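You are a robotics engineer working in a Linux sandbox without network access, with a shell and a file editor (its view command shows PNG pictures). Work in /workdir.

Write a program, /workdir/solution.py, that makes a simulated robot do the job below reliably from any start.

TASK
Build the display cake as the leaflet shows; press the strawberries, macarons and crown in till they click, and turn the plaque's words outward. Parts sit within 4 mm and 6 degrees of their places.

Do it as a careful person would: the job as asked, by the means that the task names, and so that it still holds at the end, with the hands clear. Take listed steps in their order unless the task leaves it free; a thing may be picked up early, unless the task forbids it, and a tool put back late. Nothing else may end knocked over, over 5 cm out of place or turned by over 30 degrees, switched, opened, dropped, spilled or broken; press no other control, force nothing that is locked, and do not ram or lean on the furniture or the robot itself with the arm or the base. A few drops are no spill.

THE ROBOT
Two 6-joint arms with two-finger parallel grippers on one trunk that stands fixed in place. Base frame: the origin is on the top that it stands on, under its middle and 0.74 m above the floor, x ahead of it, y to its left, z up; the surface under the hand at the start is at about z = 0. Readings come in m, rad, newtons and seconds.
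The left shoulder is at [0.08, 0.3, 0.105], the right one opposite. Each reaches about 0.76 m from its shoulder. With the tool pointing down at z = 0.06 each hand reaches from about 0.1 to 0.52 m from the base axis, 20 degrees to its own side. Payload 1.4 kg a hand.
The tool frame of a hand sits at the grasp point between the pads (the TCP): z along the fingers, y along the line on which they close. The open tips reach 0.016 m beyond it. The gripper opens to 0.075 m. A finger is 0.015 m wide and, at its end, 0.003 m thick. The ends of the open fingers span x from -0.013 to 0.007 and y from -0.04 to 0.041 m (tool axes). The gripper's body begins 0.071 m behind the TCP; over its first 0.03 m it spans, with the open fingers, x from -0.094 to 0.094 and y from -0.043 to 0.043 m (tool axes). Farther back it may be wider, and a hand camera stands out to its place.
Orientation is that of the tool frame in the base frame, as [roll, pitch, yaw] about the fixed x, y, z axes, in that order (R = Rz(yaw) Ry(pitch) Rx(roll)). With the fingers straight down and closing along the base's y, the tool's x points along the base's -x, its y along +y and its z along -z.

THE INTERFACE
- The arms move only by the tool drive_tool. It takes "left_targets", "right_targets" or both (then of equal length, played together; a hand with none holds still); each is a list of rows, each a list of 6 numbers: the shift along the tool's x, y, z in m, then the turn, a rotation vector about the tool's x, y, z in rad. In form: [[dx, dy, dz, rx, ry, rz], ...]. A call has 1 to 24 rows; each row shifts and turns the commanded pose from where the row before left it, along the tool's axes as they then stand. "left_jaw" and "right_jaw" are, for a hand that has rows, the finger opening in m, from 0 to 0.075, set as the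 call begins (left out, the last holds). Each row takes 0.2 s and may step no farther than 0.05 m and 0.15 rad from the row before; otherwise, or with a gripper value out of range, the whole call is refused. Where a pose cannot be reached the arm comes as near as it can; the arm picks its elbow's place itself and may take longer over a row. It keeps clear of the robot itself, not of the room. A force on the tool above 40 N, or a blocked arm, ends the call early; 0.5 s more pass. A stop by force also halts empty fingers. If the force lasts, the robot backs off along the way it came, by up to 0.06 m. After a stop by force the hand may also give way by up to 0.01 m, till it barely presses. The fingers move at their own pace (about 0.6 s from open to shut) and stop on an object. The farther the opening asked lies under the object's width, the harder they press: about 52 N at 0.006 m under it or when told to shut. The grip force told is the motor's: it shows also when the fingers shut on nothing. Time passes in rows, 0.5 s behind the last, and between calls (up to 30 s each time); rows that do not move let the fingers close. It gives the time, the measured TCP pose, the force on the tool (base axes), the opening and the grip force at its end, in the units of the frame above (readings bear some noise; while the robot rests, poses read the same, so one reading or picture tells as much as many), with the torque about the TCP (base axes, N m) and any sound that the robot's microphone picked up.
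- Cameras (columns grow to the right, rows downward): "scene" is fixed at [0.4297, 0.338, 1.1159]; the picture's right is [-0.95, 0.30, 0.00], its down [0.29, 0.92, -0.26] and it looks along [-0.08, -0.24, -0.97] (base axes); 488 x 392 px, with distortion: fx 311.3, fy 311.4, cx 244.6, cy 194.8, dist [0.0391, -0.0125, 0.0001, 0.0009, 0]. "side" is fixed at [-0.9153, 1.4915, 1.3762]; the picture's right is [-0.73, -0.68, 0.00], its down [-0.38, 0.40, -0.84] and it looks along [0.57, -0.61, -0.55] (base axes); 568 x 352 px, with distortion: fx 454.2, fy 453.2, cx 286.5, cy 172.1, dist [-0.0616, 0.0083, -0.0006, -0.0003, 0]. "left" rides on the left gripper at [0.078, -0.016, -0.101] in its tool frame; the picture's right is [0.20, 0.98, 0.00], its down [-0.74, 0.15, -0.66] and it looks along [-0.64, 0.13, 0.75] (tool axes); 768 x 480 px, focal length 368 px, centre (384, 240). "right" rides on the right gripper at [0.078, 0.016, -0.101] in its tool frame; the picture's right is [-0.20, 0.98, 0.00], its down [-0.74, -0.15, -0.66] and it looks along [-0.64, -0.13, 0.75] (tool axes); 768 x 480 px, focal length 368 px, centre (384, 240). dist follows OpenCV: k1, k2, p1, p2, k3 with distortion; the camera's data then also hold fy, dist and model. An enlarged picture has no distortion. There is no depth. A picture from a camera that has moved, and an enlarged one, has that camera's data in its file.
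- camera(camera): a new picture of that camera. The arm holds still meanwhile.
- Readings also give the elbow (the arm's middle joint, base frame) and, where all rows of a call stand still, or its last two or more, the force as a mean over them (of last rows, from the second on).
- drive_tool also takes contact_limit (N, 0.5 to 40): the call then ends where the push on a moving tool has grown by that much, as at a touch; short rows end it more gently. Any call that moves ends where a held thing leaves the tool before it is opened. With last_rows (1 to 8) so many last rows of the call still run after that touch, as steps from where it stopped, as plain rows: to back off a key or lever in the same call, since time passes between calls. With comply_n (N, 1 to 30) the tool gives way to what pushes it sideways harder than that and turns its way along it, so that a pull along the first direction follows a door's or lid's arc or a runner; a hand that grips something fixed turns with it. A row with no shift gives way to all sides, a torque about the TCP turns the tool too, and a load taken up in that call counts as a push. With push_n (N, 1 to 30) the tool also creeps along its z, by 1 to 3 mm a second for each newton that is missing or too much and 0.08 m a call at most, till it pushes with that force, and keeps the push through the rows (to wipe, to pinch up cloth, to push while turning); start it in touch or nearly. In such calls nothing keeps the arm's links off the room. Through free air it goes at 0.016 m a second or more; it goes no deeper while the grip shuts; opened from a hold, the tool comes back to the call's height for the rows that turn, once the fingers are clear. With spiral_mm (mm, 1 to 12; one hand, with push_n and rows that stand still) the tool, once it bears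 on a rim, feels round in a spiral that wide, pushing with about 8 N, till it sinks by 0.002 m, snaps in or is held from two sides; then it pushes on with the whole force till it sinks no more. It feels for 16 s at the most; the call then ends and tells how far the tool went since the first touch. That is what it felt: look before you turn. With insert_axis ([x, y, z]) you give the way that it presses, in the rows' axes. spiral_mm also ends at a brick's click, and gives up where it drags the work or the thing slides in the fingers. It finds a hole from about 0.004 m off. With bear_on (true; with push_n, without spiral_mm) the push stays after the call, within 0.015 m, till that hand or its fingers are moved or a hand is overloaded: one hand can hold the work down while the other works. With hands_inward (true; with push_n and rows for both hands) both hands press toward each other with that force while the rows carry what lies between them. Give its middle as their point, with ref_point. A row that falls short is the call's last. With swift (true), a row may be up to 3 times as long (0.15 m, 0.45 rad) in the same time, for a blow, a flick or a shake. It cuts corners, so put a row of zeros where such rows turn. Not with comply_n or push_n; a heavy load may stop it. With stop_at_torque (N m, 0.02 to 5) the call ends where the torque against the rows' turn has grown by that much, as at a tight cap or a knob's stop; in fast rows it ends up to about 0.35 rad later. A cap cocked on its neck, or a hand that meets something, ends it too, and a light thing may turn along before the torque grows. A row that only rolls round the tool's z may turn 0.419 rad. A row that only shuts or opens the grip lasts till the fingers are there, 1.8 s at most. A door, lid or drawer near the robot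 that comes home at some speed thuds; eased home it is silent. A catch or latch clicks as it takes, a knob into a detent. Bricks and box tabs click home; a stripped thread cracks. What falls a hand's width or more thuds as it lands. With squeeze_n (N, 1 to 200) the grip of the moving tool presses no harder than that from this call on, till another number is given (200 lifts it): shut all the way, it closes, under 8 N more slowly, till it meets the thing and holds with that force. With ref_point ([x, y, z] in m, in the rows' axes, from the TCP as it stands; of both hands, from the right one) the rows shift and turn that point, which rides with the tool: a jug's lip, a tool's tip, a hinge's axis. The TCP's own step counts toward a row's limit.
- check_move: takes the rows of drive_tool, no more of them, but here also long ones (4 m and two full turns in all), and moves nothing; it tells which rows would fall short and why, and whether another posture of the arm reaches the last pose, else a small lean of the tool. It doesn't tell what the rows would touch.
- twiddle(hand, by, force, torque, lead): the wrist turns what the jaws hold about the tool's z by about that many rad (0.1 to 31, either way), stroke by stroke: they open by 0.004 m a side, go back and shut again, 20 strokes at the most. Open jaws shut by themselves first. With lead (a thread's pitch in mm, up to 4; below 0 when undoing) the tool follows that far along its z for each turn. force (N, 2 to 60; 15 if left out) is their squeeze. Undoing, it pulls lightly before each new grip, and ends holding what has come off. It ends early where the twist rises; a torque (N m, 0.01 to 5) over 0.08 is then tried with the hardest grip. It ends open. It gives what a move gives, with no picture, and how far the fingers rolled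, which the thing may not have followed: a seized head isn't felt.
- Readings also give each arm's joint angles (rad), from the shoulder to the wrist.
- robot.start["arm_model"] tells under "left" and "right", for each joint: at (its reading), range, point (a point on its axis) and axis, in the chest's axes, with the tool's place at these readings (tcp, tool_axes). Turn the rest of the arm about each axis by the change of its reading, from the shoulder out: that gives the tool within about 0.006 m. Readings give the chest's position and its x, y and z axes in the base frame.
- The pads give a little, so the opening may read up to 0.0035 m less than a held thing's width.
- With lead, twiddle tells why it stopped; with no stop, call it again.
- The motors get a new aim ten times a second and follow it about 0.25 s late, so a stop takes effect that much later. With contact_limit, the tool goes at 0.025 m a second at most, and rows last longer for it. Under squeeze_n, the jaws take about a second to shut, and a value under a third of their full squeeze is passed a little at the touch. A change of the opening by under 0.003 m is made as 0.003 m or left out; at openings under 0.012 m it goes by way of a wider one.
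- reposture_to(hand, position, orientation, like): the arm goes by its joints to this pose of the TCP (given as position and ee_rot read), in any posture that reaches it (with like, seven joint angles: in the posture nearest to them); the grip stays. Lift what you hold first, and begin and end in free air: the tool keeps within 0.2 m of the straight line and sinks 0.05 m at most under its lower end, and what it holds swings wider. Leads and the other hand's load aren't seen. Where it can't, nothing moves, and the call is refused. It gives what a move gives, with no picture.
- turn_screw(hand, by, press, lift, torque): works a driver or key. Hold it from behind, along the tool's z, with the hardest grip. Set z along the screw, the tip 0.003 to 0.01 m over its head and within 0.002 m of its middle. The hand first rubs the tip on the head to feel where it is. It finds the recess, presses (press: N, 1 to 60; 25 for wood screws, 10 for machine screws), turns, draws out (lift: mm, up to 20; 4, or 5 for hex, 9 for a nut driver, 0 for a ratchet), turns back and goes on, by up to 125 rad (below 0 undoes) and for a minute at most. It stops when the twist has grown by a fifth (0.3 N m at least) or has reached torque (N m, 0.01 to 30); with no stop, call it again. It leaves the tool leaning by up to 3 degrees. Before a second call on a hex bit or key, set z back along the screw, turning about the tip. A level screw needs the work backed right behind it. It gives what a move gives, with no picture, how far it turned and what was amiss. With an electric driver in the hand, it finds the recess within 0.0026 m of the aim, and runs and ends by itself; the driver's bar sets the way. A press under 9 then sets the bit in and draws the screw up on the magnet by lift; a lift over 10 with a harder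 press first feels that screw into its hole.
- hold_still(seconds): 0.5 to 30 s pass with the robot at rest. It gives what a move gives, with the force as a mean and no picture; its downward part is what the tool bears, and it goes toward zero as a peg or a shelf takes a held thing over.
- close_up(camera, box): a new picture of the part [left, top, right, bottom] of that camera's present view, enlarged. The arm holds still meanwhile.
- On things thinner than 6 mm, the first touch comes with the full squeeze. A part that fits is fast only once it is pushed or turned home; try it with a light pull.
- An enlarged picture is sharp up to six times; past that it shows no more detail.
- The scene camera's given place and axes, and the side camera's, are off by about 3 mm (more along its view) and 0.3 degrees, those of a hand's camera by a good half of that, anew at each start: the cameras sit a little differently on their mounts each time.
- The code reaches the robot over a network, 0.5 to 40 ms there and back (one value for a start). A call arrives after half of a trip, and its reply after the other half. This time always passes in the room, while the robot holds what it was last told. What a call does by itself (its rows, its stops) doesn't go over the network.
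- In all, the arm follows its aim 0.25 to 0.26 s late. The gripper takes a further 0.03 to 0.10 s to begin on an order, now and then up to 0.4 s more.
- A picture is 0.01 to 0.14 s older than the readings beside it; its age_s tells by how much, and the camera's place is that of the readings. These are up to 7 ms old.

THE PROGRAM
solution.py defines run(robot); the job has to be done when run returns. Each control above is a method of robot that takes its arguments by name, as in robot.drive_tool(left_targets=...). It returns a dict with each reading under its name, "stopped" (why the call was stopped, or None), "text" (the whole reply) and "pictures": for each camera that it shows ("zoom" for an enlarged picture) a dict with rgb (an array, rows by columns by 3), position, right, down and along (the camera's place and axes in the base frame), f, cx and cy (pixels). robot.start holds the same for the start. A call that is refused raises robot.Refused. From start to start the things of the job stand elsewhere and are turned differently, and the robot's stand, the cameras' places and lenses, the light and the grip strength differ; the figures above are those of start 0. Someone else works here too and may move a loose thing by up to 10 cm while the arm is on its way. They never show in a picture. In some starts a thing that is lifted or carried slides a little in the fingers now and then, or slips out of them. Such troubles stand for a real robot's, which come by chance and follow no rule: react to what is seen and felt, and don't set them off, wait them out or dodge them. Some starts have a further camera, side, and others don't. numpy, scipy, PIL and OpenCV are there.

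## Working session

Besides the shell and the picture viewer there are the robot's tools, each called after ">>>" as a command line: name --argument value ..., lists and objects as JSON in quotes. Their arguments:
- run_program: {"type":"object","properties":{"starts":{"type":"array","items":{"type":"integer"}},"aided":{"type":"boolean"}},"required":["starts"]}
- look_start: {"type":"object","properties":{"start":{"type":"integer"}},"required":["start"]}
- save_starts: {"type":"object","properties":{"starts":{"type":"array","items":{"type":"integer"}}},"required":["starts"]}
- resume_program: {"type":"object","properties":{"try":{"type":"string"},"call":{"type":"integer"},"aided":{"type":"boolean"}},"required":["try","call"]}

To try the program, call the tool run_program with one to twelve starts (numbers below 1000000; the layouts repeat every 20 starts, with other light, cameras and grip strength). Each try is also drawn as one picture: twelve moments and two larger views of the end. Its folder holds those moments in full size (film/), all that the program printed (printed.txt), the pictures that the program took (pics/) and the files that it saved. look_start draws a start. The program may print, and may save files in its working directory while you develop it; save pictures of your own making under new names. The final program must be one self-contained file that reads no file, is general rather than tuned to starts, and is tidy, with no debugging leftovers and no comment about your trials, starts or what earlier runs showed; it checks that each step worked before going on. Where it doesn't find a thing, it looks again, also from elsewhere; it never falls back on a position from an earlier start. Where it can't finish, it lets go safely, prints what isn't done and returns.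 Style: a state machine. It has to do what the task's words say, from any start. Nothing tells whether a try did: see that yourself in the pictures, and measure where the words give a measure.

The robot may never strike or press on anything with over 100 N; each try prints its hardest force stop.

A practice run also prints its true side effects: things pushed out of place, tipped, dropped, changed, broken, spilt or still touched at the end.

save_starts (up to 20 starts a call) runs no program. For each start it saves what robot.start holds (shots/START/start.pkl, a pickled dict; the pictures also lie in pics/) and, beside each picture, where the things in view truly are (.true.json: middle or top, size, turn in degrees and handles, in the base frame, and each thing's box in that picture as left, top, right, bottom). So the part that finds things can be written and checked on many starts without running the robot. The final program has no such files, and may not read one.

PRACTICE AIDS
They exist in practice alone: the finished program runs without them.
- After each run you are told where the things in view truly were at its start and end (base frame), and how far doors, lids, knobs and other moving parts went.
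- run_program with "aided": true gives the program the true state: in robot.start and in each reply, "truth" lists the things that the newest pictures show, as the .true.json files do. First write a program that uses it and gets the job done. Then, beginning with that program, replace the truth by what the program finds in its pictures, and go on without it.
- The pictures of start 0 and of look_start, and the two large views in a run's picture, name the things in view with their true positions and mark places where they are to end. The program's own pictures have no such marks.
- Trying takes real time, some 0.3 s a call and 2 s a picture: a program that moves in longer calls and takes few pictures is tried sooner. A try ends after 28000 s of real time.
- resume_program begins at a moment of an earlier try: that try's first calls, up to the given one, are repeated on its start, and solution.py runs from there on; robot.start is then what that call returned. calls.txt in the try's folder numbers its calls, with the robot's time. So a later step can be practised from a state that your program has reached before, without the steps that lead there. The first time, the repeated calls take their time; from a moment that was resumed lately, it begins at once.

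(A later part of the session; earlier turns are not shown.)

```bash
cd /workdir && cat src/c_vision.py
```

```text
# ---------------------------------------------------------------- pictures

# Typical looks: colour, weight, then the mean and the spread of
# (log red/green, log blue/green, log brightness), all relative to white icing.
LOOKS = [
    (WHITE, 1.0, (0.0, 0.01, 0.0), (0.03, 0.035, 0.22)),
    (WHITE, 0.4, (0.04, -0.05, -0.4), (0.05, 0.07, 0.3)),
    (RED, 1.0, (1.05, -0.05, -0.85), (0.33, 0.11, 0.32)),
    (RED, 0.5, (1.15, -0.3, -1.25), (0.3, 0.17, 0.3)),
    (GREEN, 1.0, (-0.14, -0.52, -0.4), (0.055, 0.11, 0.3)),
    (BLUE, 1.0, (-0.22, 0.25, -0.38), (0.09, 0.08, 0.27)),
    (PINK, 1.0, (0.52, 0.22, -0.45), (0.14, 0.07, 0.3)),
    (BROWN, 1.0, (0.29, -0.17, -1.25), (0.08, 0.08, 0.25)),
    (GOLD, 1.0, (0.19, -0.76, -0.6), (0.055, 0.11, 0.35)),
    (GOLD, 0.7, (0.26, -0.92, -0.95), (0.08, 0.22, 0.45)),
    (SPONGE, 0.7, (0.18, -0.5, -0.35), (0.045, 0.055, 0.25)),
    (PLYWOOD, 1.5, (0.12, -0.22, -0.28), (0.03, 0.045, 0.25)),
    (TABLE, 1.5, (0.2, -0.29, -0.35), (0.035, 0.05, 0.25)),
    (DARK, 1.0, (0.02, 0.02, -1.15), (0.055, 0.07, 0.35)),
    (DARK, 0.5, (0.12, -0.15, -1.9), (0.12, 0.2, 0.4)),
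    (UNKNOWN, 1.0, (0.0, 0.0, -0.8), (0.6, 0.6, 0.9)),
]


def colour_features(rgb, white):
    c = rgb / np.float32(white)
    c = np.log(np.where(rgb > 248, c.max(-1, keepdims=True), c) + np.float32(0.05))  # a clipped channel is the brightest
    return np.stack([c[..., 0] - c[..., 1], c[..., 2] - c[..., 1], c.mean(-1)], -1)


def colour_odds(rgb, white):
    """For each pixel, how probable each colour is."""
    features = colour_features(rgb, white)
    odds = np.full(features.shape[:-1] + (len(COLOURS),), 1e-12, np.float32)
    for colour, weight, mean, spread in LOOKS:
        z = (features - np.float32(mean)) / np.float32(spread)
        odds[..., colour] += weight / np.prod(spread) * np.exp(-0.5 * np.einsum("...k,...k", z, z))
    return odds / odds.sum(-1, keepdims=True)


def guess_white(rgb):
    pixels = np.reshape(rgb, (-1, 3))[::5].astype(float)
    return 0.95 * np.median(pixels[pixels.min(1) >= np.percentile(pixels.min(1), 96)], 0)


def icing_white(view, cake):
    """The colour of the cake's icing in a view, allowing for clipped pixels; None if too little of it shows."""
    points = apply(cake, np.vstack([ring(r, 40, z=CAKE_TOP) for r in (8, 15, 53, 57, 95)]) / 1000)
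    pixels = view.project(points[~view.hidden(points, [(CAKE, cake)])])
    if len(pixels) < 25:
        return None
    rgb = sample(view.rgb, pixels[None])[0] + 1
    rgb = rgb[rgb[:, 2] >= np.percentile(rgb[:, 2], 15)]
    unclipped = rgb[rgb.max(1) <= max(245, np.percentile(rgb.max(1), 10))]
    return np.median(unclipped / unclipped[:, 2:], 0) * np.median(rgb[:, 2])


def camera_pose(picture):
    axes = np.c_[picture["right"], picture["down"], picture["along"]]
    u, _, vt = np.linalg.svd(axes)
    return frame(u @ vt, picture["position"])


def sample(image, pixels):
    """Bilinear values of an image at an (n, m, 2) array of pixels."""
    pixels = np.asarray(pixels, np.float32)
    return cv2.remap(image, pixels[..., 0], pixels[..., 1], cv2.INTER_LINEAR, borderMode=cv2.BORDER_REPLICATE)


class View:
    """A picture and the pose of its camera.

    screens are the bodies of the camera's own hand; covered marks the pixels that other arms may hide.
    """

    def __init__(self, picture, pose, white, screens=()):
        self.rgb = np.asarray(picture["rgb"], np.float32)
        self.f, self.centre = picture["f"], np.array([picture["cx"], picture["cy"]]) - 0.5
        self.size = np.array(self.rgb.shape[1::-1])
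        self.pose, self.white = pose, white
        self.covered = np.zeros(self.rgb.shape[:2], np.uint8)
        self._screens = [(shape, inverse(pose) @ T) for shape, T in screens]
        self._odds = None

    @property
    def screens(self):
        return [(shape, self.pose @ T) for shape, T in self._screens]

    @property
    def eye(self):
        return self.pose[:3, 3]

    @property
    def odds(self):
        if self._odds is None:
            self._odds = colour_odds(cv2.GaussianBlur(self.rgb, (0, 0), 0.6), self.white)
        return self._odds

    def depth(self, points):
        return (points - self.eye) @ self.pose[:3, 2]

    def cover(self, centres, radii):
        """Mark the pixels that spheres hide."""
        for pixel, depth, radius in zip(self.project(centres), self.depth(centres), radii):
            if depth > radius:
                cv2.circle(self.covered, tuple(int(k) for k in np.clip(pixel, -1e5, 1e5)), int(self.f * radius / depth), 1, -1)

    def window(self, point, radius, count):
        """The picture within a radius (m) round a point, resampled to count pixels across."""
        scale = count * self.depth(point) / (2 * radius * self.f)
        corner = self.project(point) - count / 2 / scale
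        warp = np.c_[scale * np.eye(2), -scale * corner]
        rgb = cv2.GaussianBlur(self.rgb, (0, 0), 0.3 / scale) if scale < 0.7 else self.rgb
        cx, cy = (self.centre - corner) * scale + 0.5
        small = View(dict(rgb=cv2.warpAffine(rgb, warp, (count, count), borderMode=cv2.BORDER_REPLICATE),
                          f=self.f * scale, cx=cx, cy=cy), self.pose, self.white, self.screens)
        small.covered = cv2.warpAffine(self.covered, warp, (count, count), flags=cv2.INTER_NEAREST, borderValue=1)
        return small

    def project(self, points):
        local = (points - self.eye) @ self.pose[:3, :3]
        return local[..., :2] / np.maximum(local[..., 2:], 1e-3) * self.f + self.centre

    def rays(self, pixels):
        xy = (np.asarray(pixels, float) - self.centre) / self.f
        return unit(np.concatenate([xy, np.ones_like(xy[..., :1])], -1)) @ self.pose[:3, :3].T

    def on_level(self, pixels, z):
        rays = self.rays(pixels)
        return self.eye + rays * (z - self.eye[2]) / np.minimum(rays[..., 2:], -1e-3)

    def shows(self, pixels, margin=0):
        inside = np.all((pixels >= margin) & (pixels <= self.size - 1 - margin), -1)
        u, v = (np.clip(pixels[..., k], 0, self.size[k] - 1).astype(int) for k in (0, 1))
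        return inside & (self.covered[v, u] == 0)

    def paint(self, bodies):
        """The colour that each pixel would have if it showed the bodies, which are listed from back to front."""
        image = np.full(self.rgb.shape[:2], UNKNOWN, np.uint8)
        for shape, T in bodies:
            local = inverse(self.pose) @ T
            eye = apply(inverse(T), self.eye)
            order = np.abs(shape.piece_centres[:, 2] - eye[2]) + 0.01 * np.linalg.norm(shape.piece_centres - eye, axis=1)
            for index in np.argsort(-order):
                points = apply(local, shape.pieces[index][0])
                front, back = points[points[:, 2] > 0.02], points[points[:, 2] <= 0.02]
                if len(front) and len(back):
                    share = (front[:, None, 2:] - 0.02) / (front[:, None, 2:] - back[:, 2:])
                    front = np.vstack([front, (front[:, None] + share * (back - front[:, None])).reshape(-1, 3)])
                if len(front):
                    pixels = np.clip(front[:, :2] / front[:, 2:] * self.f + self.centre, -3e4, 3e4)
                    hull = cv2.convexHull(np.rint(pixels * 16).astype(np.int32))
                    cv2.fillConvexPoly(image, hull, int(shape.colours[index]), cv2.LINE_8, 4)
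        return image

    def first_hits(self, rays, bodies):
        """For each ray the body, piece and colour that it meets first (-1, -1, UNKNOWN for none), and how far."""
        nearest = np.full(len(rays), np.inf)
        body, piece, colour = np.full(len(rays), -1), np.full(len(rays), -1), np.full(len(rays), UNKNOWN)
        for index, (shape, T) in enumerate(bodies):
            offset = apply(T, shape.centre) - self.eye
            near = np.nonzero((rays @ offset) ** 2 > offset @ offset - shape.radius ** 2)[0]
            if not len(near):
                continue
            t, which = shape.cast(apply(inverse(T), self.eye), rays[near] @ T[:3, :3])
            won = t < nearest[near]
            hit = near[won]
            nearest[hit], body[hit], piece[hit], colour[hit] = t[won], index, which[won], shape.colours[which[won]]
        return body, piece, colour, nearest

    def hidden(self, points, bodies=()):
        """Whether points lie outside the picture, or behind the robot or the bodies."""
        depth = self.first_hits(unit(points - self.eye), list(bodies) + self.screens)[3]
        return ~self.shows(self.project(points)) | (depth < np.linalg.norm(points - self.eye, axis=1) - 0.001)


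def outline(view, shape, pose, others=(), most=500):
    """Visible colour edges of a shape: points in its frame, normals in the picture, colours in and out, lengths."""
    to_eye = apply(inverse(pose), view.eye) - shape.edge_at
    edge = np.nonzero(np.sum(shape.edge_n1 * to_eye, 1) * np.sum(shape.edge_n2 * to_eye, 1) < 0)[0]
    edge = edge[view.shows(view.project(apply(pose, shape.edge_at[edge])), 4)]
    across = np.cross(shape.edge_step[edge], to_eye[edge])
    length = view.f * np.linalg.norm(across, axis=1) / np.sum(to_eye[edge] ** 2, 1)
    pitch = max(length.sum() / most, 2.0)
    chosen = np.diff(np.floor(np.cumsum(length) / pitch), prepend=0) > 0
    edge, across = edge[chosen], unit(across[chosen])
    across *= np.sign(np.sum(across * (shape.edge_n1[edge] + shape.edge_n2[edge]), 1))[:, None]
    across, rays = across @ pose[:3, :3].T, unit(-to_eye[edge]) @ pose[:3, :3].T
    probes = unit(np.vstack([rays + across * k / view.f for k in (-0.7, 1.5, -3.0, 4.0)]))
    bodies = [(shape, pose)] + list(others) + view.screens
    body, piece, colour, depth = (a.reshape(4, -1) for a in view.first_hits(probes, bodies))
    in_front = (body[1:] > 0) & (depth[1:] < np.linalg.norm(to_eye[edge], axis=1) - 0.003)
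    keep = (body[0] == 0) & (piece[0] == shape.edge_piece[edge]) & (colour[0] != colour[1]) & ~in_front.any(0)
    normals = unit((across @ view.pose[:3, :3])[:, :2])
    return shape.edge_at[edge][keep], normals[keep], colour[0][keep], colour[1][keep]


def find_edges(view, pixels, normals, inside, outside, reach):
    """Along each normal, the offset of the best step from the inner to the outer colour, and its strength."""
    if not len(pixels):
        return np.zeros(0), np.zeros(0)
    step = max(0.5, reach / 16)
    half, span = int(round(reach / step)), max(int(round(2.5 / step)), 2)
    along = np.arange(-half - span, half + span + 1) * step
    line = pixels[:, None] + along[:, None] * normals[:, None]
    tangent = normals[:, None, ::-1] * [1, -1]
    rgb = sum(sample(view.rgb, line + k * tangent) for k in (-1, 0, 1)) / 3
    odds = colour_odds(rgb, view.white)
    rows = np.arange(len(pixels))
    inner, outer = odds[rows, :, inside], odds[rows, :, outside] * (outside != UNKNOWN)[:, None]
    total = np.cumsum(np.pad(inner - 0.5 * outer, ((0, 0), (1, 0))), 1)
    at = np.arange(span, span + 2 * half + 1)
    drop = (total[:, at] - total[:, at - span] - total[:, at + span + 1] + total[:, at + 1]) / span
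    best = at[np.argmax(drop * (1 - 0.35 * (along[at] / reach) ** 2), 1)]
    strength = np.clip(drop[rows, best - span], 0, 1)
    window = np.clip(best[:, None] + np.arange(-span, span + 1), 0, len(along) - 1)
    colours = rgb[rows[:, None], window]
    contrast = colours[:, -1] - colours[:, 0]
    slope = np.maximum(np.einsum("nkc,nc->nk", np.diff(colours, axis=1), contrast), 0) ** 2 + 1e-9
    offset = np.sum(slope * (along[window][:, 1:] - step / 2), 1) / slope.sum(1)
    return offset, strength * np.clip(np.linalg.norm(contrast, axis=1) / 15, 0, 1)


class Fit:
    """A pose found in pictures, with its information matrix and the share of the outline that was seen there."""

    def __init__(self, pose, information, share, count):
        self.pose, self.information, self.share, self.count = pose, information, share, count


def fit_pose(views, shape, pose, others=(), reaches=(8, 4, 2.5), prior=None, spread=(0.02,) * 3 + (0.3,) * 3):
    """Move a pose till the shape's outline lies on the colour edges of the views.

    The pose is drawn to prior (or to where it began) within spread: six deviations, or a weight matrix.
    """
    prior = pose if prior is None else prior
    stiffness = np.diag(1 / np.square(spread)) if np.ndim(spread) == 1 else spread
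    information, share, count = np.zeros((6, 6)), 0.0, 0
    for reach in reaches:
        matches = []
        for view in views:
            points, normals, inside, outside = outline(view, shape, pose, others)
            pixels = view.project(apply(pose, points))
            offset, strength = find_edges(view, pixels, normals, inside, outside, reach)
            matches.append((view, points, normals, pixels + offset[:, None] * normals, strength))
        count = sum(len(match[1]) for match in matches)
        if count < 8:
            return Fit(pose, np.zeros((6, 6)), 0.0, count)
        for scale in np.geomspace(reach / 2, max(reach / 5, 0.6), 4):
            information, gradient, seen = np.zeros((6, 6)), np.zeros(6), 0.0
            for view, points, normals, found, strength in matches:
                world = apply(pose, points)
                pixels = view.project(world)
                error = np.sum((found - pixels) * normals, 1)
                depth = view.depth(world)
                pull = np.c_[normals * view.f, -np.sum(normals * (pixels - view.centre), 1)] / depth[:, None]
                pull = pull @ view.pose[:3, :3].T
                J = np.c_[pull, np.cross(world - pose[:3, 3], pull)]
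                weight = np.where(strength > 0.15, strength, 0) / (1 + (error / scale) ** 2) ** 2 / (1 + scale ** 2)
                information += J.T @ (J * weight[:, None])
                gradient += J.T @ (weight * error)
                seen += np.sum((strength > 0.25) & (np.abs(error) < 1.5))
            pose = nudged(pose, np.linalg.solve(information + stiffness, gradient + stiffness @ difference(prior, pose)))
            share = seen / count
    return Fit(pose, information, share, count)


def best_shift(view, shape, pose, others=(), reach=60, rolls=(0.0,)):
    """Swing a pose about the camera, by up to reach pixels, to where its colours agree best with the picture."""
    corners = view.project(apply(pose, shape.points))
    low, high = np.maximum(corners.min(0), -reach), np.minimum(corners.max(0), view.size + reach)
    if np.any(high - low < 4):
        return pose
    pitch = max(np.sqrt(np.prod(high - low) / 6000), 1.0)
    pixels = np.stack(np.meshgrid(*(np.arange(a, b, pitch) for a, b in zip(low, high))), -1).reshape(-1, 2)
    body, _, colour, _ = view.first_hits(view.rays(pixels), [(shape, pose)] + list(others))
    groups = [np.nonzero((body == 0) & (colour == c))[0] for c in set(shape.colours) - {DARK}]
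    groups = [g[::max(len(g) // 100, 1)] for g in groups if len(g) > 5]
    if not groups:
        return pose
    weight = np.concatenate([np.full(len(g), min(1, len(g) / 40) / len(g)) for g in groups])
    pixels, colour = pixels[np.concatenate(groups)], colour[np.concatenate(groups)]
    step = max(reach / 15, 1.0)
    odds = ndimage.uniform_filter(view.odds, (int(step) | 1, int(step) | 1, 1))
    shifts = np.stack(np.meshgrid(*[np.arange(-15, 16) * step] * 2), -1).reshape(-1, 2)
    middle, best = pixels.mean(0), (-np.inf, None, None)
    for roll in rolls:
        moved = np.rint(middle + (pixels - middle) @ rot(2, roll)[:2, :2].T + shifts[:, None]).astype(int)
        u, v = np.clip(moved[..., 0], 0, view.size[0] - 1), np.clip(moved[..., 1], 0, view.size[1] - 1)
        score = np.where(view.shows(moved), odds[v, u, colour] + 0.2 * odds[v, u, DARK], 0.2) @ weight
        if score.max() > best[0]:
            best = (score.max(), shifts[score.argmax()], roll)
    before, after = view.rays(middle), view.rays(middle + best[1])
    R = turn(after * best[2]) @ swing(before, after)
    return frame(R, view.eye - R @ view.eye) @ pose


class Evidence:
    """What a view says for (+1) or against (-1) a part of each colour at each pixel, given the known bodies."""

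    def __init__(self, view, ground, bodies):
        self.view = view
        bodies = sorted(bodies, key=lambda body: -np.linalg.norm(apply(body[1], body[0].centre) - view.eye))
        self.expected, standing = view.paint(ground + bodies), view.paint(bodies)
        screened = cv2.dilate(np.uint8(view.paint(view.screens) != UNKNOWN), np.ones((3, 3))) > 0
        agrees = np.take_along_axis(view.odds, standing[..., None], -1)[..., 0] * (standing != UNKNOWN)
        self.least = np.where(screened, -0.1, -1 + 0.7 * agrees).astype(np.float32)
        self._maps = {}

    def of(self, colour):
        if colour not in self._maps:
            explained = cv2.dilate(np.uint8(self.expected == colour), np.ones((5, 5))) > 0
            votes = np.clip(2 * self.view.odds[..., colour] - 1, self.least, np.where(explained, 0, 1))
            self._maps[colour] = np.float32(votes * (self.view.covered == 0))
        return self._maps[colour]

    def match(self, kind, pose, reach=0):
        """The best score of a part within reach pixels of a pose, the shift in pixels for it, and the part's area."""
        image = self.view.paint([(kind.shape, pose)])
        x, y, width, height = cv2.boundingRect(np.uint8(image != UNKNOWN))
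        if not width:
            return 0.0, np.zeros(2), 1
        template, scores = image[y:y + height, x:x + width], 0
        for colour in set(np.unique(template)) - {UNKNOWN, DARK}:
            votes = np.pad(self.of(colour), reach)[y:y + height + 2 * reach, x:x + width + 2 * reach]
            weight = 1 if colour == kind.colour else 1.5
            scores = scores + weight * cv2.matchTemplate(votes, np.float32(template == colour), cv2.TM_CCORR)
        v, u = np.unravel_index(np.argmax(scores), np.shape(scores))
        return scores[v, u], np.array([u, v]) - reach, np.count_nonzero(template != UNKNOWN)


def resting_poses(kind, place, level):
    """Every way, in coarse steps, in which a part can rest on a level with its middle over a place."""
    poses = []
    for tilt in kind.rests:
        if kind.period:
            turns = np.arange(0, kind.period, 0.17)
        else:
            turns = np.linspace(0, 2 * np.pi, max(int(round(22 * np.sin(tilt))), 1), endpoint=False)
        for R in rot(2, turns) @ rot(1, tilt):
            lift = level - (kind.shape.points @ R[2]).min()
            poses.append(frame(R, np.r_[place[:2] - (R @ kind.shape.centre)[:2], lift]))
    return poses


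class Sighting:
    """A part's pose as seen in a view, the share of its area that the view bears out, and the edge fit."""

    def __init__(self, fit, score, area):
        self.pose, self.fit, self.score, self.quality = fit.pose, fit, score, score / area


def recognise(view, kind, poses, ground, bodies, reach, spread, level=True):
    """The best of several poses after fitting its outline; each may shift by reach (m), level or across the view."""
    middle = np.mean([apply(pose, kind.shape.centre) for pose in poses], 0)
    radius = 1.25 * kind.shape.radius + reach
    if view.depth(middle) < radius / 2:
        return None
    pitch = kind.shape.radius / 32
    evidence = Evidence(view.window(middle, radius, int(2 * radius / pitch)), ground, bodies)
    coarse = []
    for pose in poses:
        score, shift, _ = evidence.match(kind, pose, int(reach / pitch))
        centre = apply(pose, kind.shape.centre)
        pixel = evidence.view.project(centre) + shift
        moved = (evidence.view.on_level(pixel, centre[2]) if level
                 else view.eye + evidence.view.rays(pixel) * np.linalg.norm(centre - view.eye))
        coarse.append((score, shifted(pose, moved - centre)))
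    coarse.sort(key=lambda entry: -entry[0])
    fine = view.window(middle, radius, int(min(2 * radius * view.f / view.depth(middle), 5 * radius / pitch)))
    tried, best = [], None
    for score, pose in coarse:
        if score <= 0.6 * coarse[0][0] or len(tried) == 4:
            break
        if all(angle_between(pose[:3, 2], other[:3, 2]) > 0.4 for other in tried):
            tried.append(pose)
            pixel = fine.f / evidence.view.f
            fit = fit_pose([fine], kind.shape, pose, bodies, (4 * pixel, 3 * pixel, 2.5, 2.5), spread=spread)
            score, _, area = evidence.match(kind, fit.pose)
            sighting = Sighting(fit, score * (0.8 + 0.2 * fit.share), area)
            best = sighting if best is None or sighting.score > best.score else best
    return best


def search_level(view, shape, poses):
    """Of many level poses of a large shape, the one whose colours agree best with the view."""
    middle = poses[len(poses) // 2]
    corners = view.project(apply(middle, shape.points))
    low, high = corners.min(0), corners.max(0)
    rays = view.rays(np.stack(np.meshgrid(*(np.linspace(a, b, 45) for a, b in zip(low, high))), -1).reshape(-1, 2))
    _, _, colour, depth = view.first_hits(rays, [(shape, middle)])
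    groups = [np.nonzero(colour == c)[0] for c in set(shape.colours)]
    groups = [g[::len(g) // 60 + 1] for g in groups if len(g) > 12]
    weight, chosen = np.concatenate([np.full(len(g), 1 / len(g)) for g in groups]), np.concatenate(groups)
    points = apply(inverse(middle), view.eye + rays[chosen] * depth[chosen, None])
    scores = []
    for batch in np.array_split(poses, len(poses) // 2000 + 1):
        pixels = view.project(apply(batch, points))
        u, v = (np.clip(np.rint(pixels[..., k]), 0, view.size[k] - 1).astype(int) for k in (0, 1))
        scores.append(np.where(view.shows(pixels), view.odds[v, u, colour[chosen]], 0.35) @ weight)
    return poses[np.argmax(np.concatenate(scores))]


def level_poses(x, y, yaw):
    x, y, yaw = (a.ravel() for a in np.meshgrid(x, y, yaw))
    return frame(rot(2, yaw), np.c_[x, y, 0 * x])
```

```bash
cd /workdir && cat src/d_world.py src/e_arms.py
```

```text
# ---------------------------------------------------------------- what is known of the table

class Solid:
    """An obstacle: a box with half sizes (x, y, z) or a drum with (radius, half height), round a pose."""

    def __init__(self, pose, half, owner=None):
        self.local, self.half, self.owner = inverse(pose), np.array(half, float), owner
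        extent = np.abs(pose[:3, :3]) @ (self.half if len(half) == 3 else self.half[[0, 0, 1]])
        self.low, self.high = pose[:3, 3] - extent, pose[:3, 3] + extent

    def distance(self, points):
        p = apply(self.local, points)
        if len(self.half) == 2:
            p = np.c_[np.hypot(p[:, 0], p[:, 1]), p[:, 2]]
        d = np.abs(p) - self.half
        return np.linalg.norm(np.maximum(d, 0), axis=1) + np.minimum(d.max(1), 0)


def slab(pose, x, y, z, owner=None):
    """A box obstacle from its extent, in millimetres, in a frame."""
    bounds = np.array([x, y, z]) / 1000
    return Solid(pose @ frame(p=bounds.mean(1)), np.ptp(bounds, axis=1) / 2, owner)


def post(pose, at, radius, low, high, owner=None):
    """An upright drum obstacle, in millimetres, in a frame."""
    return Solid(pose @ frame(p=np.array([at[0], at[1], (low + high) / 2]) / 1000), (radius / 1000, (high - low) / 2000), owner)


def rod(a, b, radius):
    a, b = np.array(a), np.array(b)
    return Solid(axis_frame((a + b) / 2, b - a), (radius, np.linalg.norm(b - a) / 2))


def robot_solids():
    base = np.eye(4)
    solids = [post(base, (0, 0), 58, 0, 50), post(base, (0, 0), 45, 50, 125), rod((0, 0, 0.09), (-0.19, 0, 0.6), 0.035)]
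    for y in (300, -300):
        solids += [slab(base, (20, 100), (y - 105, y + 105), (0, 8)), post(base, (60, y), 45, 0, 60)]
    return solids


def station_solids(pose):
    solids = [slab(pose, (-600, 700), (-900, 900), (-300, 0))]
    solids += [slab(pose, (-166, 114), sorted((160 * s, 420 * s)), (0, BOARD_TOP)) for s in (1, -1)]
    solids += [post(pose, at, 11, 0, BOSS_TOP, "boss") for at in SMALL_BOSSES + PILLAR_BOSSES + CANDLE_BOSSES]
    x, y = PLAQUE_RACK
    return solids + [
        slab(pose, (x - 8, x + 8), (y - 22, y + 22), (0, BOSS_TOP), "boss"),
        slab(pose @ frame(rot(1, np.radians(29.5)), [0.133, 0, 0]), (0, 200), (95, 525), (-20, 315)),  # leaflet
        slab(pose, (118, 335), (-188, 86), (0, 88)), slab(pose, (145, 320), (-130, 55), (0, 125)),  # carton
        slab(pose, (165, 320), (-450, -205), (0, 45), "cloth"),
        slab(pose, (-900, 400), (-1200, -538), (0, 118)), slab(pose, (-250, 400), (-1200, -585), (0, 190)),  # counter
        slab(pose, (60, 400), (-1200, -575), (0, 420)), slab(pose, (335, 700), (-1200, -350), (0, 1000))]  # wall


def cake_solids(pose):
    solids = [slab(pose, (-160, 110), (-120, 120), (0, 8)), post(pose, (0, 0), 100, 0, CAKE_TOP, "cake"),
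              slab(pose, (HOLDER_X - 8, HOLDER_X + 8), (-33, 33), (0, HOLDER_TOP), "cake")]
    solids += [post(pose, at, 13, 0, ROSETTE_TOP, "cake") for at in np.vstack([CHOCOLATE_ROSETTES, CREAM_ROSETTES])]
    return solids + [post(pose, at, 10.5, 0, SOCKET_TOP, "cake") for at in GOLD_SOCKETS]


def clearance(centres, radii, solids, enough=0.03):
    """For sets of spheres (..., n, 3): the least gap of each set to the solids, counted up to enough."""
    points = centres.reshape(-1, 3)
    r = np.broadcast_to(radii, centres.shape[:-1]).ravel()
    gaps = np.full(len(points), enough)
    low, high = (points - (r + enough)[:, None]).T.copy(), (points + (r + enough)[:, None]).T.copy()
    if len(points):
        least, most = low.min(1), high.max(1)
        for solid in solids:
            if np.all(solid.low < most) and np.all(solid.high > least):
                near = np.nonzero((low[2] < solid.high[2]) & (low[1] < solid.high[1]) & (high[1] > solid.low[1])
                                  & (low[0] < solid.high[0]) & (high[0] > solid.low[0]))[0]
                if len(near):
                    gaps[near] = np.minimum(gaps[near], solid.distance(points[near]) - r[near])
    return gaps.reshape(centres.shape[:-1]).min(-1)


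class Part:
    """A part on the table, in a hand (holder) or in its seat on the cake (seat)."""

    def __init__(self, kind, pose):
        self.kind, self.pose, self.seat, self.holder, self.failures = kind, pose, None, None, 0

    @property
    def middle(self):
        return apply(self.pose, self.kind.shape.centre)

    @property
    def loose(self):
        return self.seat is None and self.holder is None

    def solids(self):
        if self.kind is PLAQUE:
            return [slab(self.pose, (-3, 3), (-28, 28), (0, 40), self)]
        solids = [post(self.pose, (0, 0), *(1000 * d), self) for d in self.kind.drums]
        if self.kind is TIER:
            solids += [post(self.pose, at, 9, TIER_TOP, PINK_TOP, self) for at in PINK_ROSETTES]
        return solids


class World:
    """The station, the cake and the parts, in the base frame."""

    def __init__(self):
        self.station, self.cake, self.parts = None, None, []

    def ground(self):
        return [(STATION, self.station)]

    def bodies(self, without=None):
        return [(CAKE, self.cake)] + [(p.kind.shape, p.pose) for p in self.parts if p is not without and not p.holder]

    def solids(self, without=()):
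        solids = robot_solids() + station_solids(self.station) + cake_solids(self.cake)
        solids += [solid for part in self.parts if not part.holder for solid in part.solids()]
        return [solid for solid in solids if not any(solid.owner is w or solid.owner == w for w in without)]

    def levels(self, points):
        """The height of the flat top under each point; NaN off the table and where the fixed things stand."""
        x, y = (1000 * apply(inverse(self.station), points)[..., k] for k in (0, 1))
        u, v = (1000 * apply(inverse(self.cake), points)[..., k] for k in (0, 1))
        level = np.where((np.abs(x + 26) < 140) & (np.abs(np.abs(y) - 290) < 130), BOARD_TOP, 0.0)
        level = np.where((np.abs(u + 25) < 135) & (np.abs(v) < 120), 8.0, level)
        level = np.where(np.hypot(u, v) < 100, CAKE_TOP, level)
        outside = (np.abs(y) > 525) | (points[..., 0] < 0.0) | (x > np.where(y > -190, 135, 330))
        return np.where(outside, np.nan, level) / 1000

    def find_parts(self, view, kind):
        """Look through a view for loose parts of a kind that aren't known yet, and add them."""
        for x, y in {CANDLE: CANDLE_BOSSES, PLAQUE: [PLAQUE_RACK]}.get(kind, []):
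            pose = self.station @ frame(p=np.array([x, y, BOARD_TOP]) / 1000)
            if self.missing(kind) and view.shows(view.project(pose[:3, 3]), 10) and all(
                    np.linalg.norm(part.pose[:3, 3] - pose[:3, 3]) > 0.015 for part in self.parts):
                sighting = recognise(view, kind, [pose], self.ground(), self.bodies(), 0.004, (0.003,) * 3 + (0.03,) * 3)
                if sighting and sighting.quality > 0.1:
                    self.parts.append(Part(kind, sighting.pose))
        if self.missing(kind):
            votes = Evidence(view, self.ground(), self.bodies()).of(kind.colour).copy()
            for _ in range(8):
                sighting = self.missing(kind) and self.next_sighting(view, kind, votes)
                if not sighting:
                    break
                if sighting.quality > 0.3:
                    self.parts.append(Part(kind, sighting.pose))

    def missing(self, kind):
        return kind.count - sum(part.kind is kind for part in self.parts)

    def resting_near(self, view, kind, pixel):
        """The coarse poses at rest of a part whose middle shows at a pixel."""
        poses = resting_poses(kind, np.zeros(3), 0.0)
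        centres, found = np.array([apply(pose, kind.shape.centre) for pose in poses]), []
        for level in (0.0, BOARD_TOP / 1000, CAKE_TOP / 1000):
            places = np.array([view.on_level(pixel, level + centre[2]) for centre in centres])
            fits = np.abs(self.levels(places[:, None] + ring(0.004, 4)) - level) < 0.003
            found += [shifted(pose, place - centre) for pose, place, centre, ok in zip(poses, places, centres, fits.any(1)) if ok]
        return found

    def next_sighting(self, view, kind, votes):
        """Examine the largest patch of the kind's colour in the votes, and strike it out of them."""
        rows, columns = np.nonzero(votes > 0.3)
        places = view.on_level(np.c_[columns, rows], 0.025)
        keep = np.isfinite(self.levels(places)) | (np.linalg.norm(places - self.cake[:3, 3], axis=1) < 0.14)
        if kind is CANDLE:
            keep &= apply(inverse(self.station), places)[:, 0] < 0.14
        rows, columns = rows[keep], columns[keep]
        if not len(rows):
            return None
        scale = view.f / np.median(view.depth(places[keep]))
        mask = np.zeros(votes.shape, np.float32)
        mask[rows, columns] = 1
        density = cv2.GaussianBlur(mask, (0, 0), 0.45 * kind.shape.radius * scale)
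        pixel = np.array(np.unravel_index(density.argmax(), density.shape)[::-1])
        near = np.hypot(columns - pixel[0], rows - pixel[1]) < 0.8 * kind.shape.radius * scale
        if near.sum() < 15e-6 * scale ** 2:
            return None
        votes[rows[near], columns[near]] = 0
        poses = self.resting_near(view, kind, pixel)
        sighting = poses and recognise(view, kind, poses, self.ground(), self.bodies(), 0.5 * kind.shape.radius, resting(kind))
        if not sighting:
            return Sighting(Fit(None, None, 0, 0), 0, 1)
        if sighting.quality > 0.3:
            votes[cv2.dilate(np.uint8(view.paint([(kind.shape, sighting.pose)]) != UNKNOWN), np.ones((5, 5))) > 0] = 0
        return sighting


def resting(kind):
    """How far a part that rests on the table may lie from a coarse guess."""
    return (0.005, 0.005, 0.003) + ((0.01, 0.01, 0.2) if kind is TIER else (0.15, 0.15, 0.2))


# ---------------------------------------------------------------- the arms

FULL_OPENING = 0.075
COMPLIANCE = np.array([0, 0.8, 1.6, 5.0, 21.0, 15.0]) / 1000  # rad per N m, between a motor and its link
BACKLASH = np.array([2.4, 0.5, 0.2, 0.4, 0.5, 1.5]) / 1000
FRICTION = np.array([5.5, 7.5, 10.0, 7.5, 7.5, 7.0]) / 1000  # rad by which a moving joint trails its command
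LINK_MASSES = ((0, (0, 0, 0.13), 1.2, 1), (1, (0.12, 0, 0.05), 1.0, 2), (2, (0.04, 0, 0.03), 0.45, 3),
               (3, (-0.04, 0, -0.12), 0.9, 5))  # link, centre, kg, last joint that carries it
ERROR_SPREAD = np.array([30, 10, 10, 60, 45, 45] + [15, 12, 4] + [12, 12] + [2, 2, 2, 3, 3, 3]) / 1000


class Trouble(Exception):
    """A step that didn't work."""


def gravity_torques(hand, q):
    frames = link_frames(hand, q)
    upper, fore, wrist, tool = frames
    centre = apply(wrist, [WRIST_LINK, 0, 0])
    axes = np.stack([0 * centre, upper[..., :3, 1], fore[..., :3, 1], wrist[..., :3, 1], wrist[..., :3, 2], tool[..., :3, 2]], -2)
    points = np.stack([centre, upper[..., :3, 3], fore[..., :3, 3], wrist[..., :3, 3], centre, centre], -2)
    torques = np.zeros(np.shape(q))
    for link, middle, mass, last in LINK_MASSES:
        lever = apply(frames[link], middle)[..., None, :] - points
        torques += np.sum(axes * np.cross(lever, -9.81 * mass * UP), -1) * (np.arange(6) <= last)
    return torques


def rows_between(poses):
    steps = inverse(poses[:-1]) @ poses[1:]
    return np.c_[steps[:, :3, 3], rotvec(steps[:, :3, :3])]


class Arm:
    """One arm: its readings, the errors of those readings, and what it holds.

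    errors: six joint offsets, a shift and a tilt of the base, and a shift and a turn of the camera on its mount.
    Joint vectors are those of the links (reading plus error) unless they are named read or command.
    """

    def __init__(self, hand, start):
        self.hand, self.errors, self.base, self.sightings = hand, np.zeros(17), np.eye(4), []
        self.read_mount = inverse(read_tool(start, hand)) @ camera_pose(start["pictures"][hand])
        self.read = self.command = read_joints(start, hand)
        self.lead, self.heading = np.zeros(6), np.zeros(6)
        self.jaw, self.width, self.force = FULL_OPENING, FULL_OPENING, np.zeros(3)
        self.white, self.part, self.hold = None, None, None
        self.update(start)

    def update(self, reply):
        read = joints_for(self.hand, read_tool(reply, self.hand))
        coarse = read_joints(reply, self.hand)
        self.read = read if np.all(np.abs(read - coarse) < 0.02) else coarse
        self.width, self.force = reply[self.hand + "_grip_width"], np.array(reply[self.hand + "_force"])

    def bent(self, read, heading):
        return read + COMPLIANCE * gravity_torques(self.hand, read) - BACKLASH * heading

    @property
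    def q(self):
        return self.bent(self.read, self.heading) + self.errors[:6]

    @property
    def tool(self):
        return self.tool_at(self.q)

    @property
    def mount(self):
        return nudged(self.read_mount, self.errors[11:])

    @property
    def camera(self):
        return self.tool @ self.mount

    def tool_at(self, q):
        return self.base @ forward(self.hand, q)

    def joints(self, tool):
        return joints_for(self.hand, inverse(self.base) @ tool)

    def room(self, q):
        """How far (rad) joint vectors are from the limits, and from bringing the wrist over the base's axis."""
        wrist = apply(link_frames(self.hand, np.nan_to_num(q))[2], [WRIST_LINK, 0, 0]) - arm_base(self.hand)
        radius = wrist[..., 0] * np.cos(q[..., 0]) + wrist[..., 1] * np.sin(q[..., 0])
        return np.fmin(joint_room(q - self.errors[:6]), 4 * (radius - 0.04))

    def spheres(self, q, opening, load=None):
        centres, radii = arm_spheres(self.hand, q, opening, load)
        return apply(self.base, centres), radii

    def load(self):
        return None if self.part is None else part_spheres(self.part.kind, self.hold)

    def sight(self, view, fit, pose):
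        """Note that a thing whose pose is known was fitted in a view of this hand's camera."""
        spread = 4 * np.linalg.inv(fit.information + np.eye(6)) + np.diag([0.0005] * 3 + [0.002] * 3) ** 2
        weights = np.linalg.cholesky(np.linalg.inv(spread)).T
        self.sightings.append((self.bent(self.read, self.heading), inverse(view.pose) @ fit.pose, pose, weights))

    def calibrate(self):
        """Fit the errors to the sightings. Returns how far off each of them stays, in deviations."""
        bent = np.array([sighting[0] for sighting in self.sightings])

        def residuals(errors):
            self.errors, self.base = errors, frame(turn([errors[9], errors[10], 0]), errors[6:9])
            cameras = self.tool_at(bent + errors[:6]) @ self.mount
            misses = [weights @ difference(camera @ seen, pose) for camera, (_, seen, pose, weights) in zip(cameras, self.sightings)]
            return np.concatenate(misses + [errors / ERROR_SPREAD])

        best = least_squares(residuals, self.errors, loss="soft_l1", f_scale=2.0, x_scale=ERROR_SPREAD).x
        return np.sqrt(np.mean(residuals(best)[:-len(best)].reshape(-1, 6) ** 2, 1))

    def commands(self, path):
        """The commanded joints that take the links along a path from where they are, against friction and sag."""
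        q, commands = self.q, [self.command]
        sag = self.bent(path, 0) - path - (self.bent(q, 0) - q)
        heading, lead, last = self.heading, self.lead, q
        for goal, bend in zip(path, sag):
            moves = np.abs(goal - last) > 0.0012
            heading = np.where(moves, np.sign(goal - last), heading)
            lead, last = np.where(moves, heading * FRICTION, lead), np.where(moves, goal, last)
            commands.append(self.command + goal - q - bend + lead - self.lead + BACKLASH * (heading - self.heading))
        return np.array(commands), heading, lead


def part_spheres(kind, pose):
    """Spheres (x, y, z, radius) that fill a part, carried by a pose."""
    if kind is PLAQUE:
        spheres = [(0, y, z, 0.0035) for y in np.linspace(-0.025, 0.025, 6) for z in (0.003, 0.02, 0.037)]
    else:
        spheres = []
        for radius, low, high in kind.drums:
            r = min(radius, (high - low) / 2)
            for z in np.linspace(low + r, high - r, int(np.ceil((high - low) / (1.6 * r)))):
                count = int(np.clip(3 * (radius - r) / r, 6, 16))
                spheres += [(*p, r) for p in (ring(radius - r, count, z=z) if radius > r + 0.001 else [(0, 0, z)])]
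    spheres = np.array(spheres)
    return np.c_[apply(pose, spheres[:, :3]), spheres[:, 3]]


class Body:
    """The robot: moves both arms and takes pictures."""

    def __init__(self, robot):
        self.robot = robot
        self.arms = {hand: Arm(hand, robot.start) for hand in HANDS}
        self.reply = robot.start

    def other(self, arm):
        return self.arms[OTHER[arm.hand]]

    def note(self, reply):
        self.reply = reply
        for arm in self.arms.values():
            arm.update(reply)
        return reply

    def follow(self, paths, jaw=None, **options):
        """Move arms along paths of joint vectors, one row for each. Returns why it was stopped, or None."""
        plans = {arm: arm.commands(np.asarray(path)) for arm, path in paths.items()}
        count = max(len(path) for path in paths.values())
        for first in range(0, count, 24):
            last, arguments = min(first + 24, count), dict(options)
            for arm, (commands, _, _) in plans.items():
                chunk = commands[np.minimum(np.arange(first, last + 1), len(commands) - 1)]
                arguments[arm.hand + "_targets"] = rows_between(forward(arm.hand, chunk)).tolist()
                if jaw is not None and first == 0:
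                    arguments[arm.hand + "_jaw"] = arm.jaw = float(np.clip(jaw, 0, FULL_OPENING))
            stopped = self.note(self.robot.drive_tool(**arguments))["stopped"]
            if stopped:
                break
        for arm, (commands, heading, lead) in plans.items():
            arm.command, arm.heading, arm.lead = commands[-1], heading, lead
            if stopped:
                arm.command, arm.lead = arm.read, np.zeros(6)
        return stopped

    def rows(self, arm, corners, step):
        """Joint vectors along straight joint moves through the corners, eased at each, at most step (m) apart."""
        rows, start = [], arm.q
        for corner in corners:
            fine = rows_between(arm.tool_at(np.linspace(start, corner, 21)))
            length = 20 * max(np.linalg.norm(fine[:, :3], axis=1).max(), np.linalg.norm(fine[:, 3:], axis=1).max() / 3)
            strides = np.ones(1)
            while length * strides.max() / strides.sum() > step:
                ramp = np.arange(1, len(strides) + 2)
                strides = np.minimum(np.minimum(ramp, 0.8 * ramp[::-1]), 2.4)
            rows += list(start + np.outer(np.cumsum(strides) / strides.sum(), corner - start))
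            start = corner
        return np.array(rows)

    def travel(self, routes, jaw=None):
        """Move arms through free air, each along its list of corners."""
        stopped = self.follow({arm: self.rows(arm, corners, 0.038) for arm, corners in routes.items()}, jaw)
        if stopped:
            raise Trouble("stopped on the way: " + stopped)

    def line(self, arm, goal, step=0.012, jaw=None, **options):
        """Move a tool straight to a pose, gently at the end."""
        start = arm.tool
        change = difference(goal, start)
        count = int(max(np.linalg.norm(change[:3]), np.linalg.norm(change[3:]) / 6) / step) + 1
        shares = np.r_[np.arange(1, count) / count, 1 - 0.25 / count, 1] if count > 1 else [1.0]
        path = arm.joints(np.array([nudged(start, change * share) for share in shares]))
        if np.any(arm.room(path) < -0.03):
            raise Trouble("a straight move is out of reach")
        return self.follow({arm: path}, jaw, **options)

    def settle(self, arm, goal, tolerance=0.0008, tries=3):
        """Nudge a tool until it is at a pose. Returns the distance that is left."""
        for _ in range(tries):
            if np.linalg.norm(arm.tool[:3, 3] - goal[:3, 3]) < tolerance:
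                break
            self.line(arm, goal, 0.006)
        return np.linalg.norm(arm.tool[:3, 3] - goal[:3, 3])

    def grip(self, arm, opening, **options):
        """Set the jaws while the arm holds still."""
        arm.jaw = float(np.clip(opening, 0, FULL_OPENING))
        return self.note(self.robot.drive_tool(**{arm.hand + "_targets": [[0.0] * 6], arm.hand + "_jaw": arm.jaw}, **options))

    def picture(self, camera, pose=None, points=None):
        """A new picture; with the camera's pose and some points, an enlarged one that shows these points."""
        if points is None:
            return self.robot.camera(camera=camera)["pictures"][camera]
        whole = self.robot.start["pictures"][camera]
        size = np.array(whole["rgb"].shape[1::-1])
        local = apply(inverse(pose), points)
        pixels = local[:, :2] / np.maximum(local[:, 2:], 0.02) * whole["f"] + [whole["cx"], whole["cy"]]
        low, high = np.clip(pixels.min(0), 0, size), np.clip(pixels.max(0), 0, size)
        half = size / 2 * np.clip(((high - low) / size).max(), 1 / 6, 0.98)
        middle = np.clip((low + high) / 2, half, size - half)
        box = [int(k) for k in np.r_[middle - half, middle + half]]
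        return self.robot.close_up(camera=camera, box=box)["pictures"]["zoom"]

    def hand_view(self, arm, points=None):
        picture = self.picture(arm.hand, arm.camera, points)
        pose = arm.camera @ inverse(arm.read_mount) @ inverse(forward(arm.hand, arm.read)) @ camera_pose(picture)
        return View(picture, pose, arm.white, hand_bodies(arm.tool, arm.width))
```

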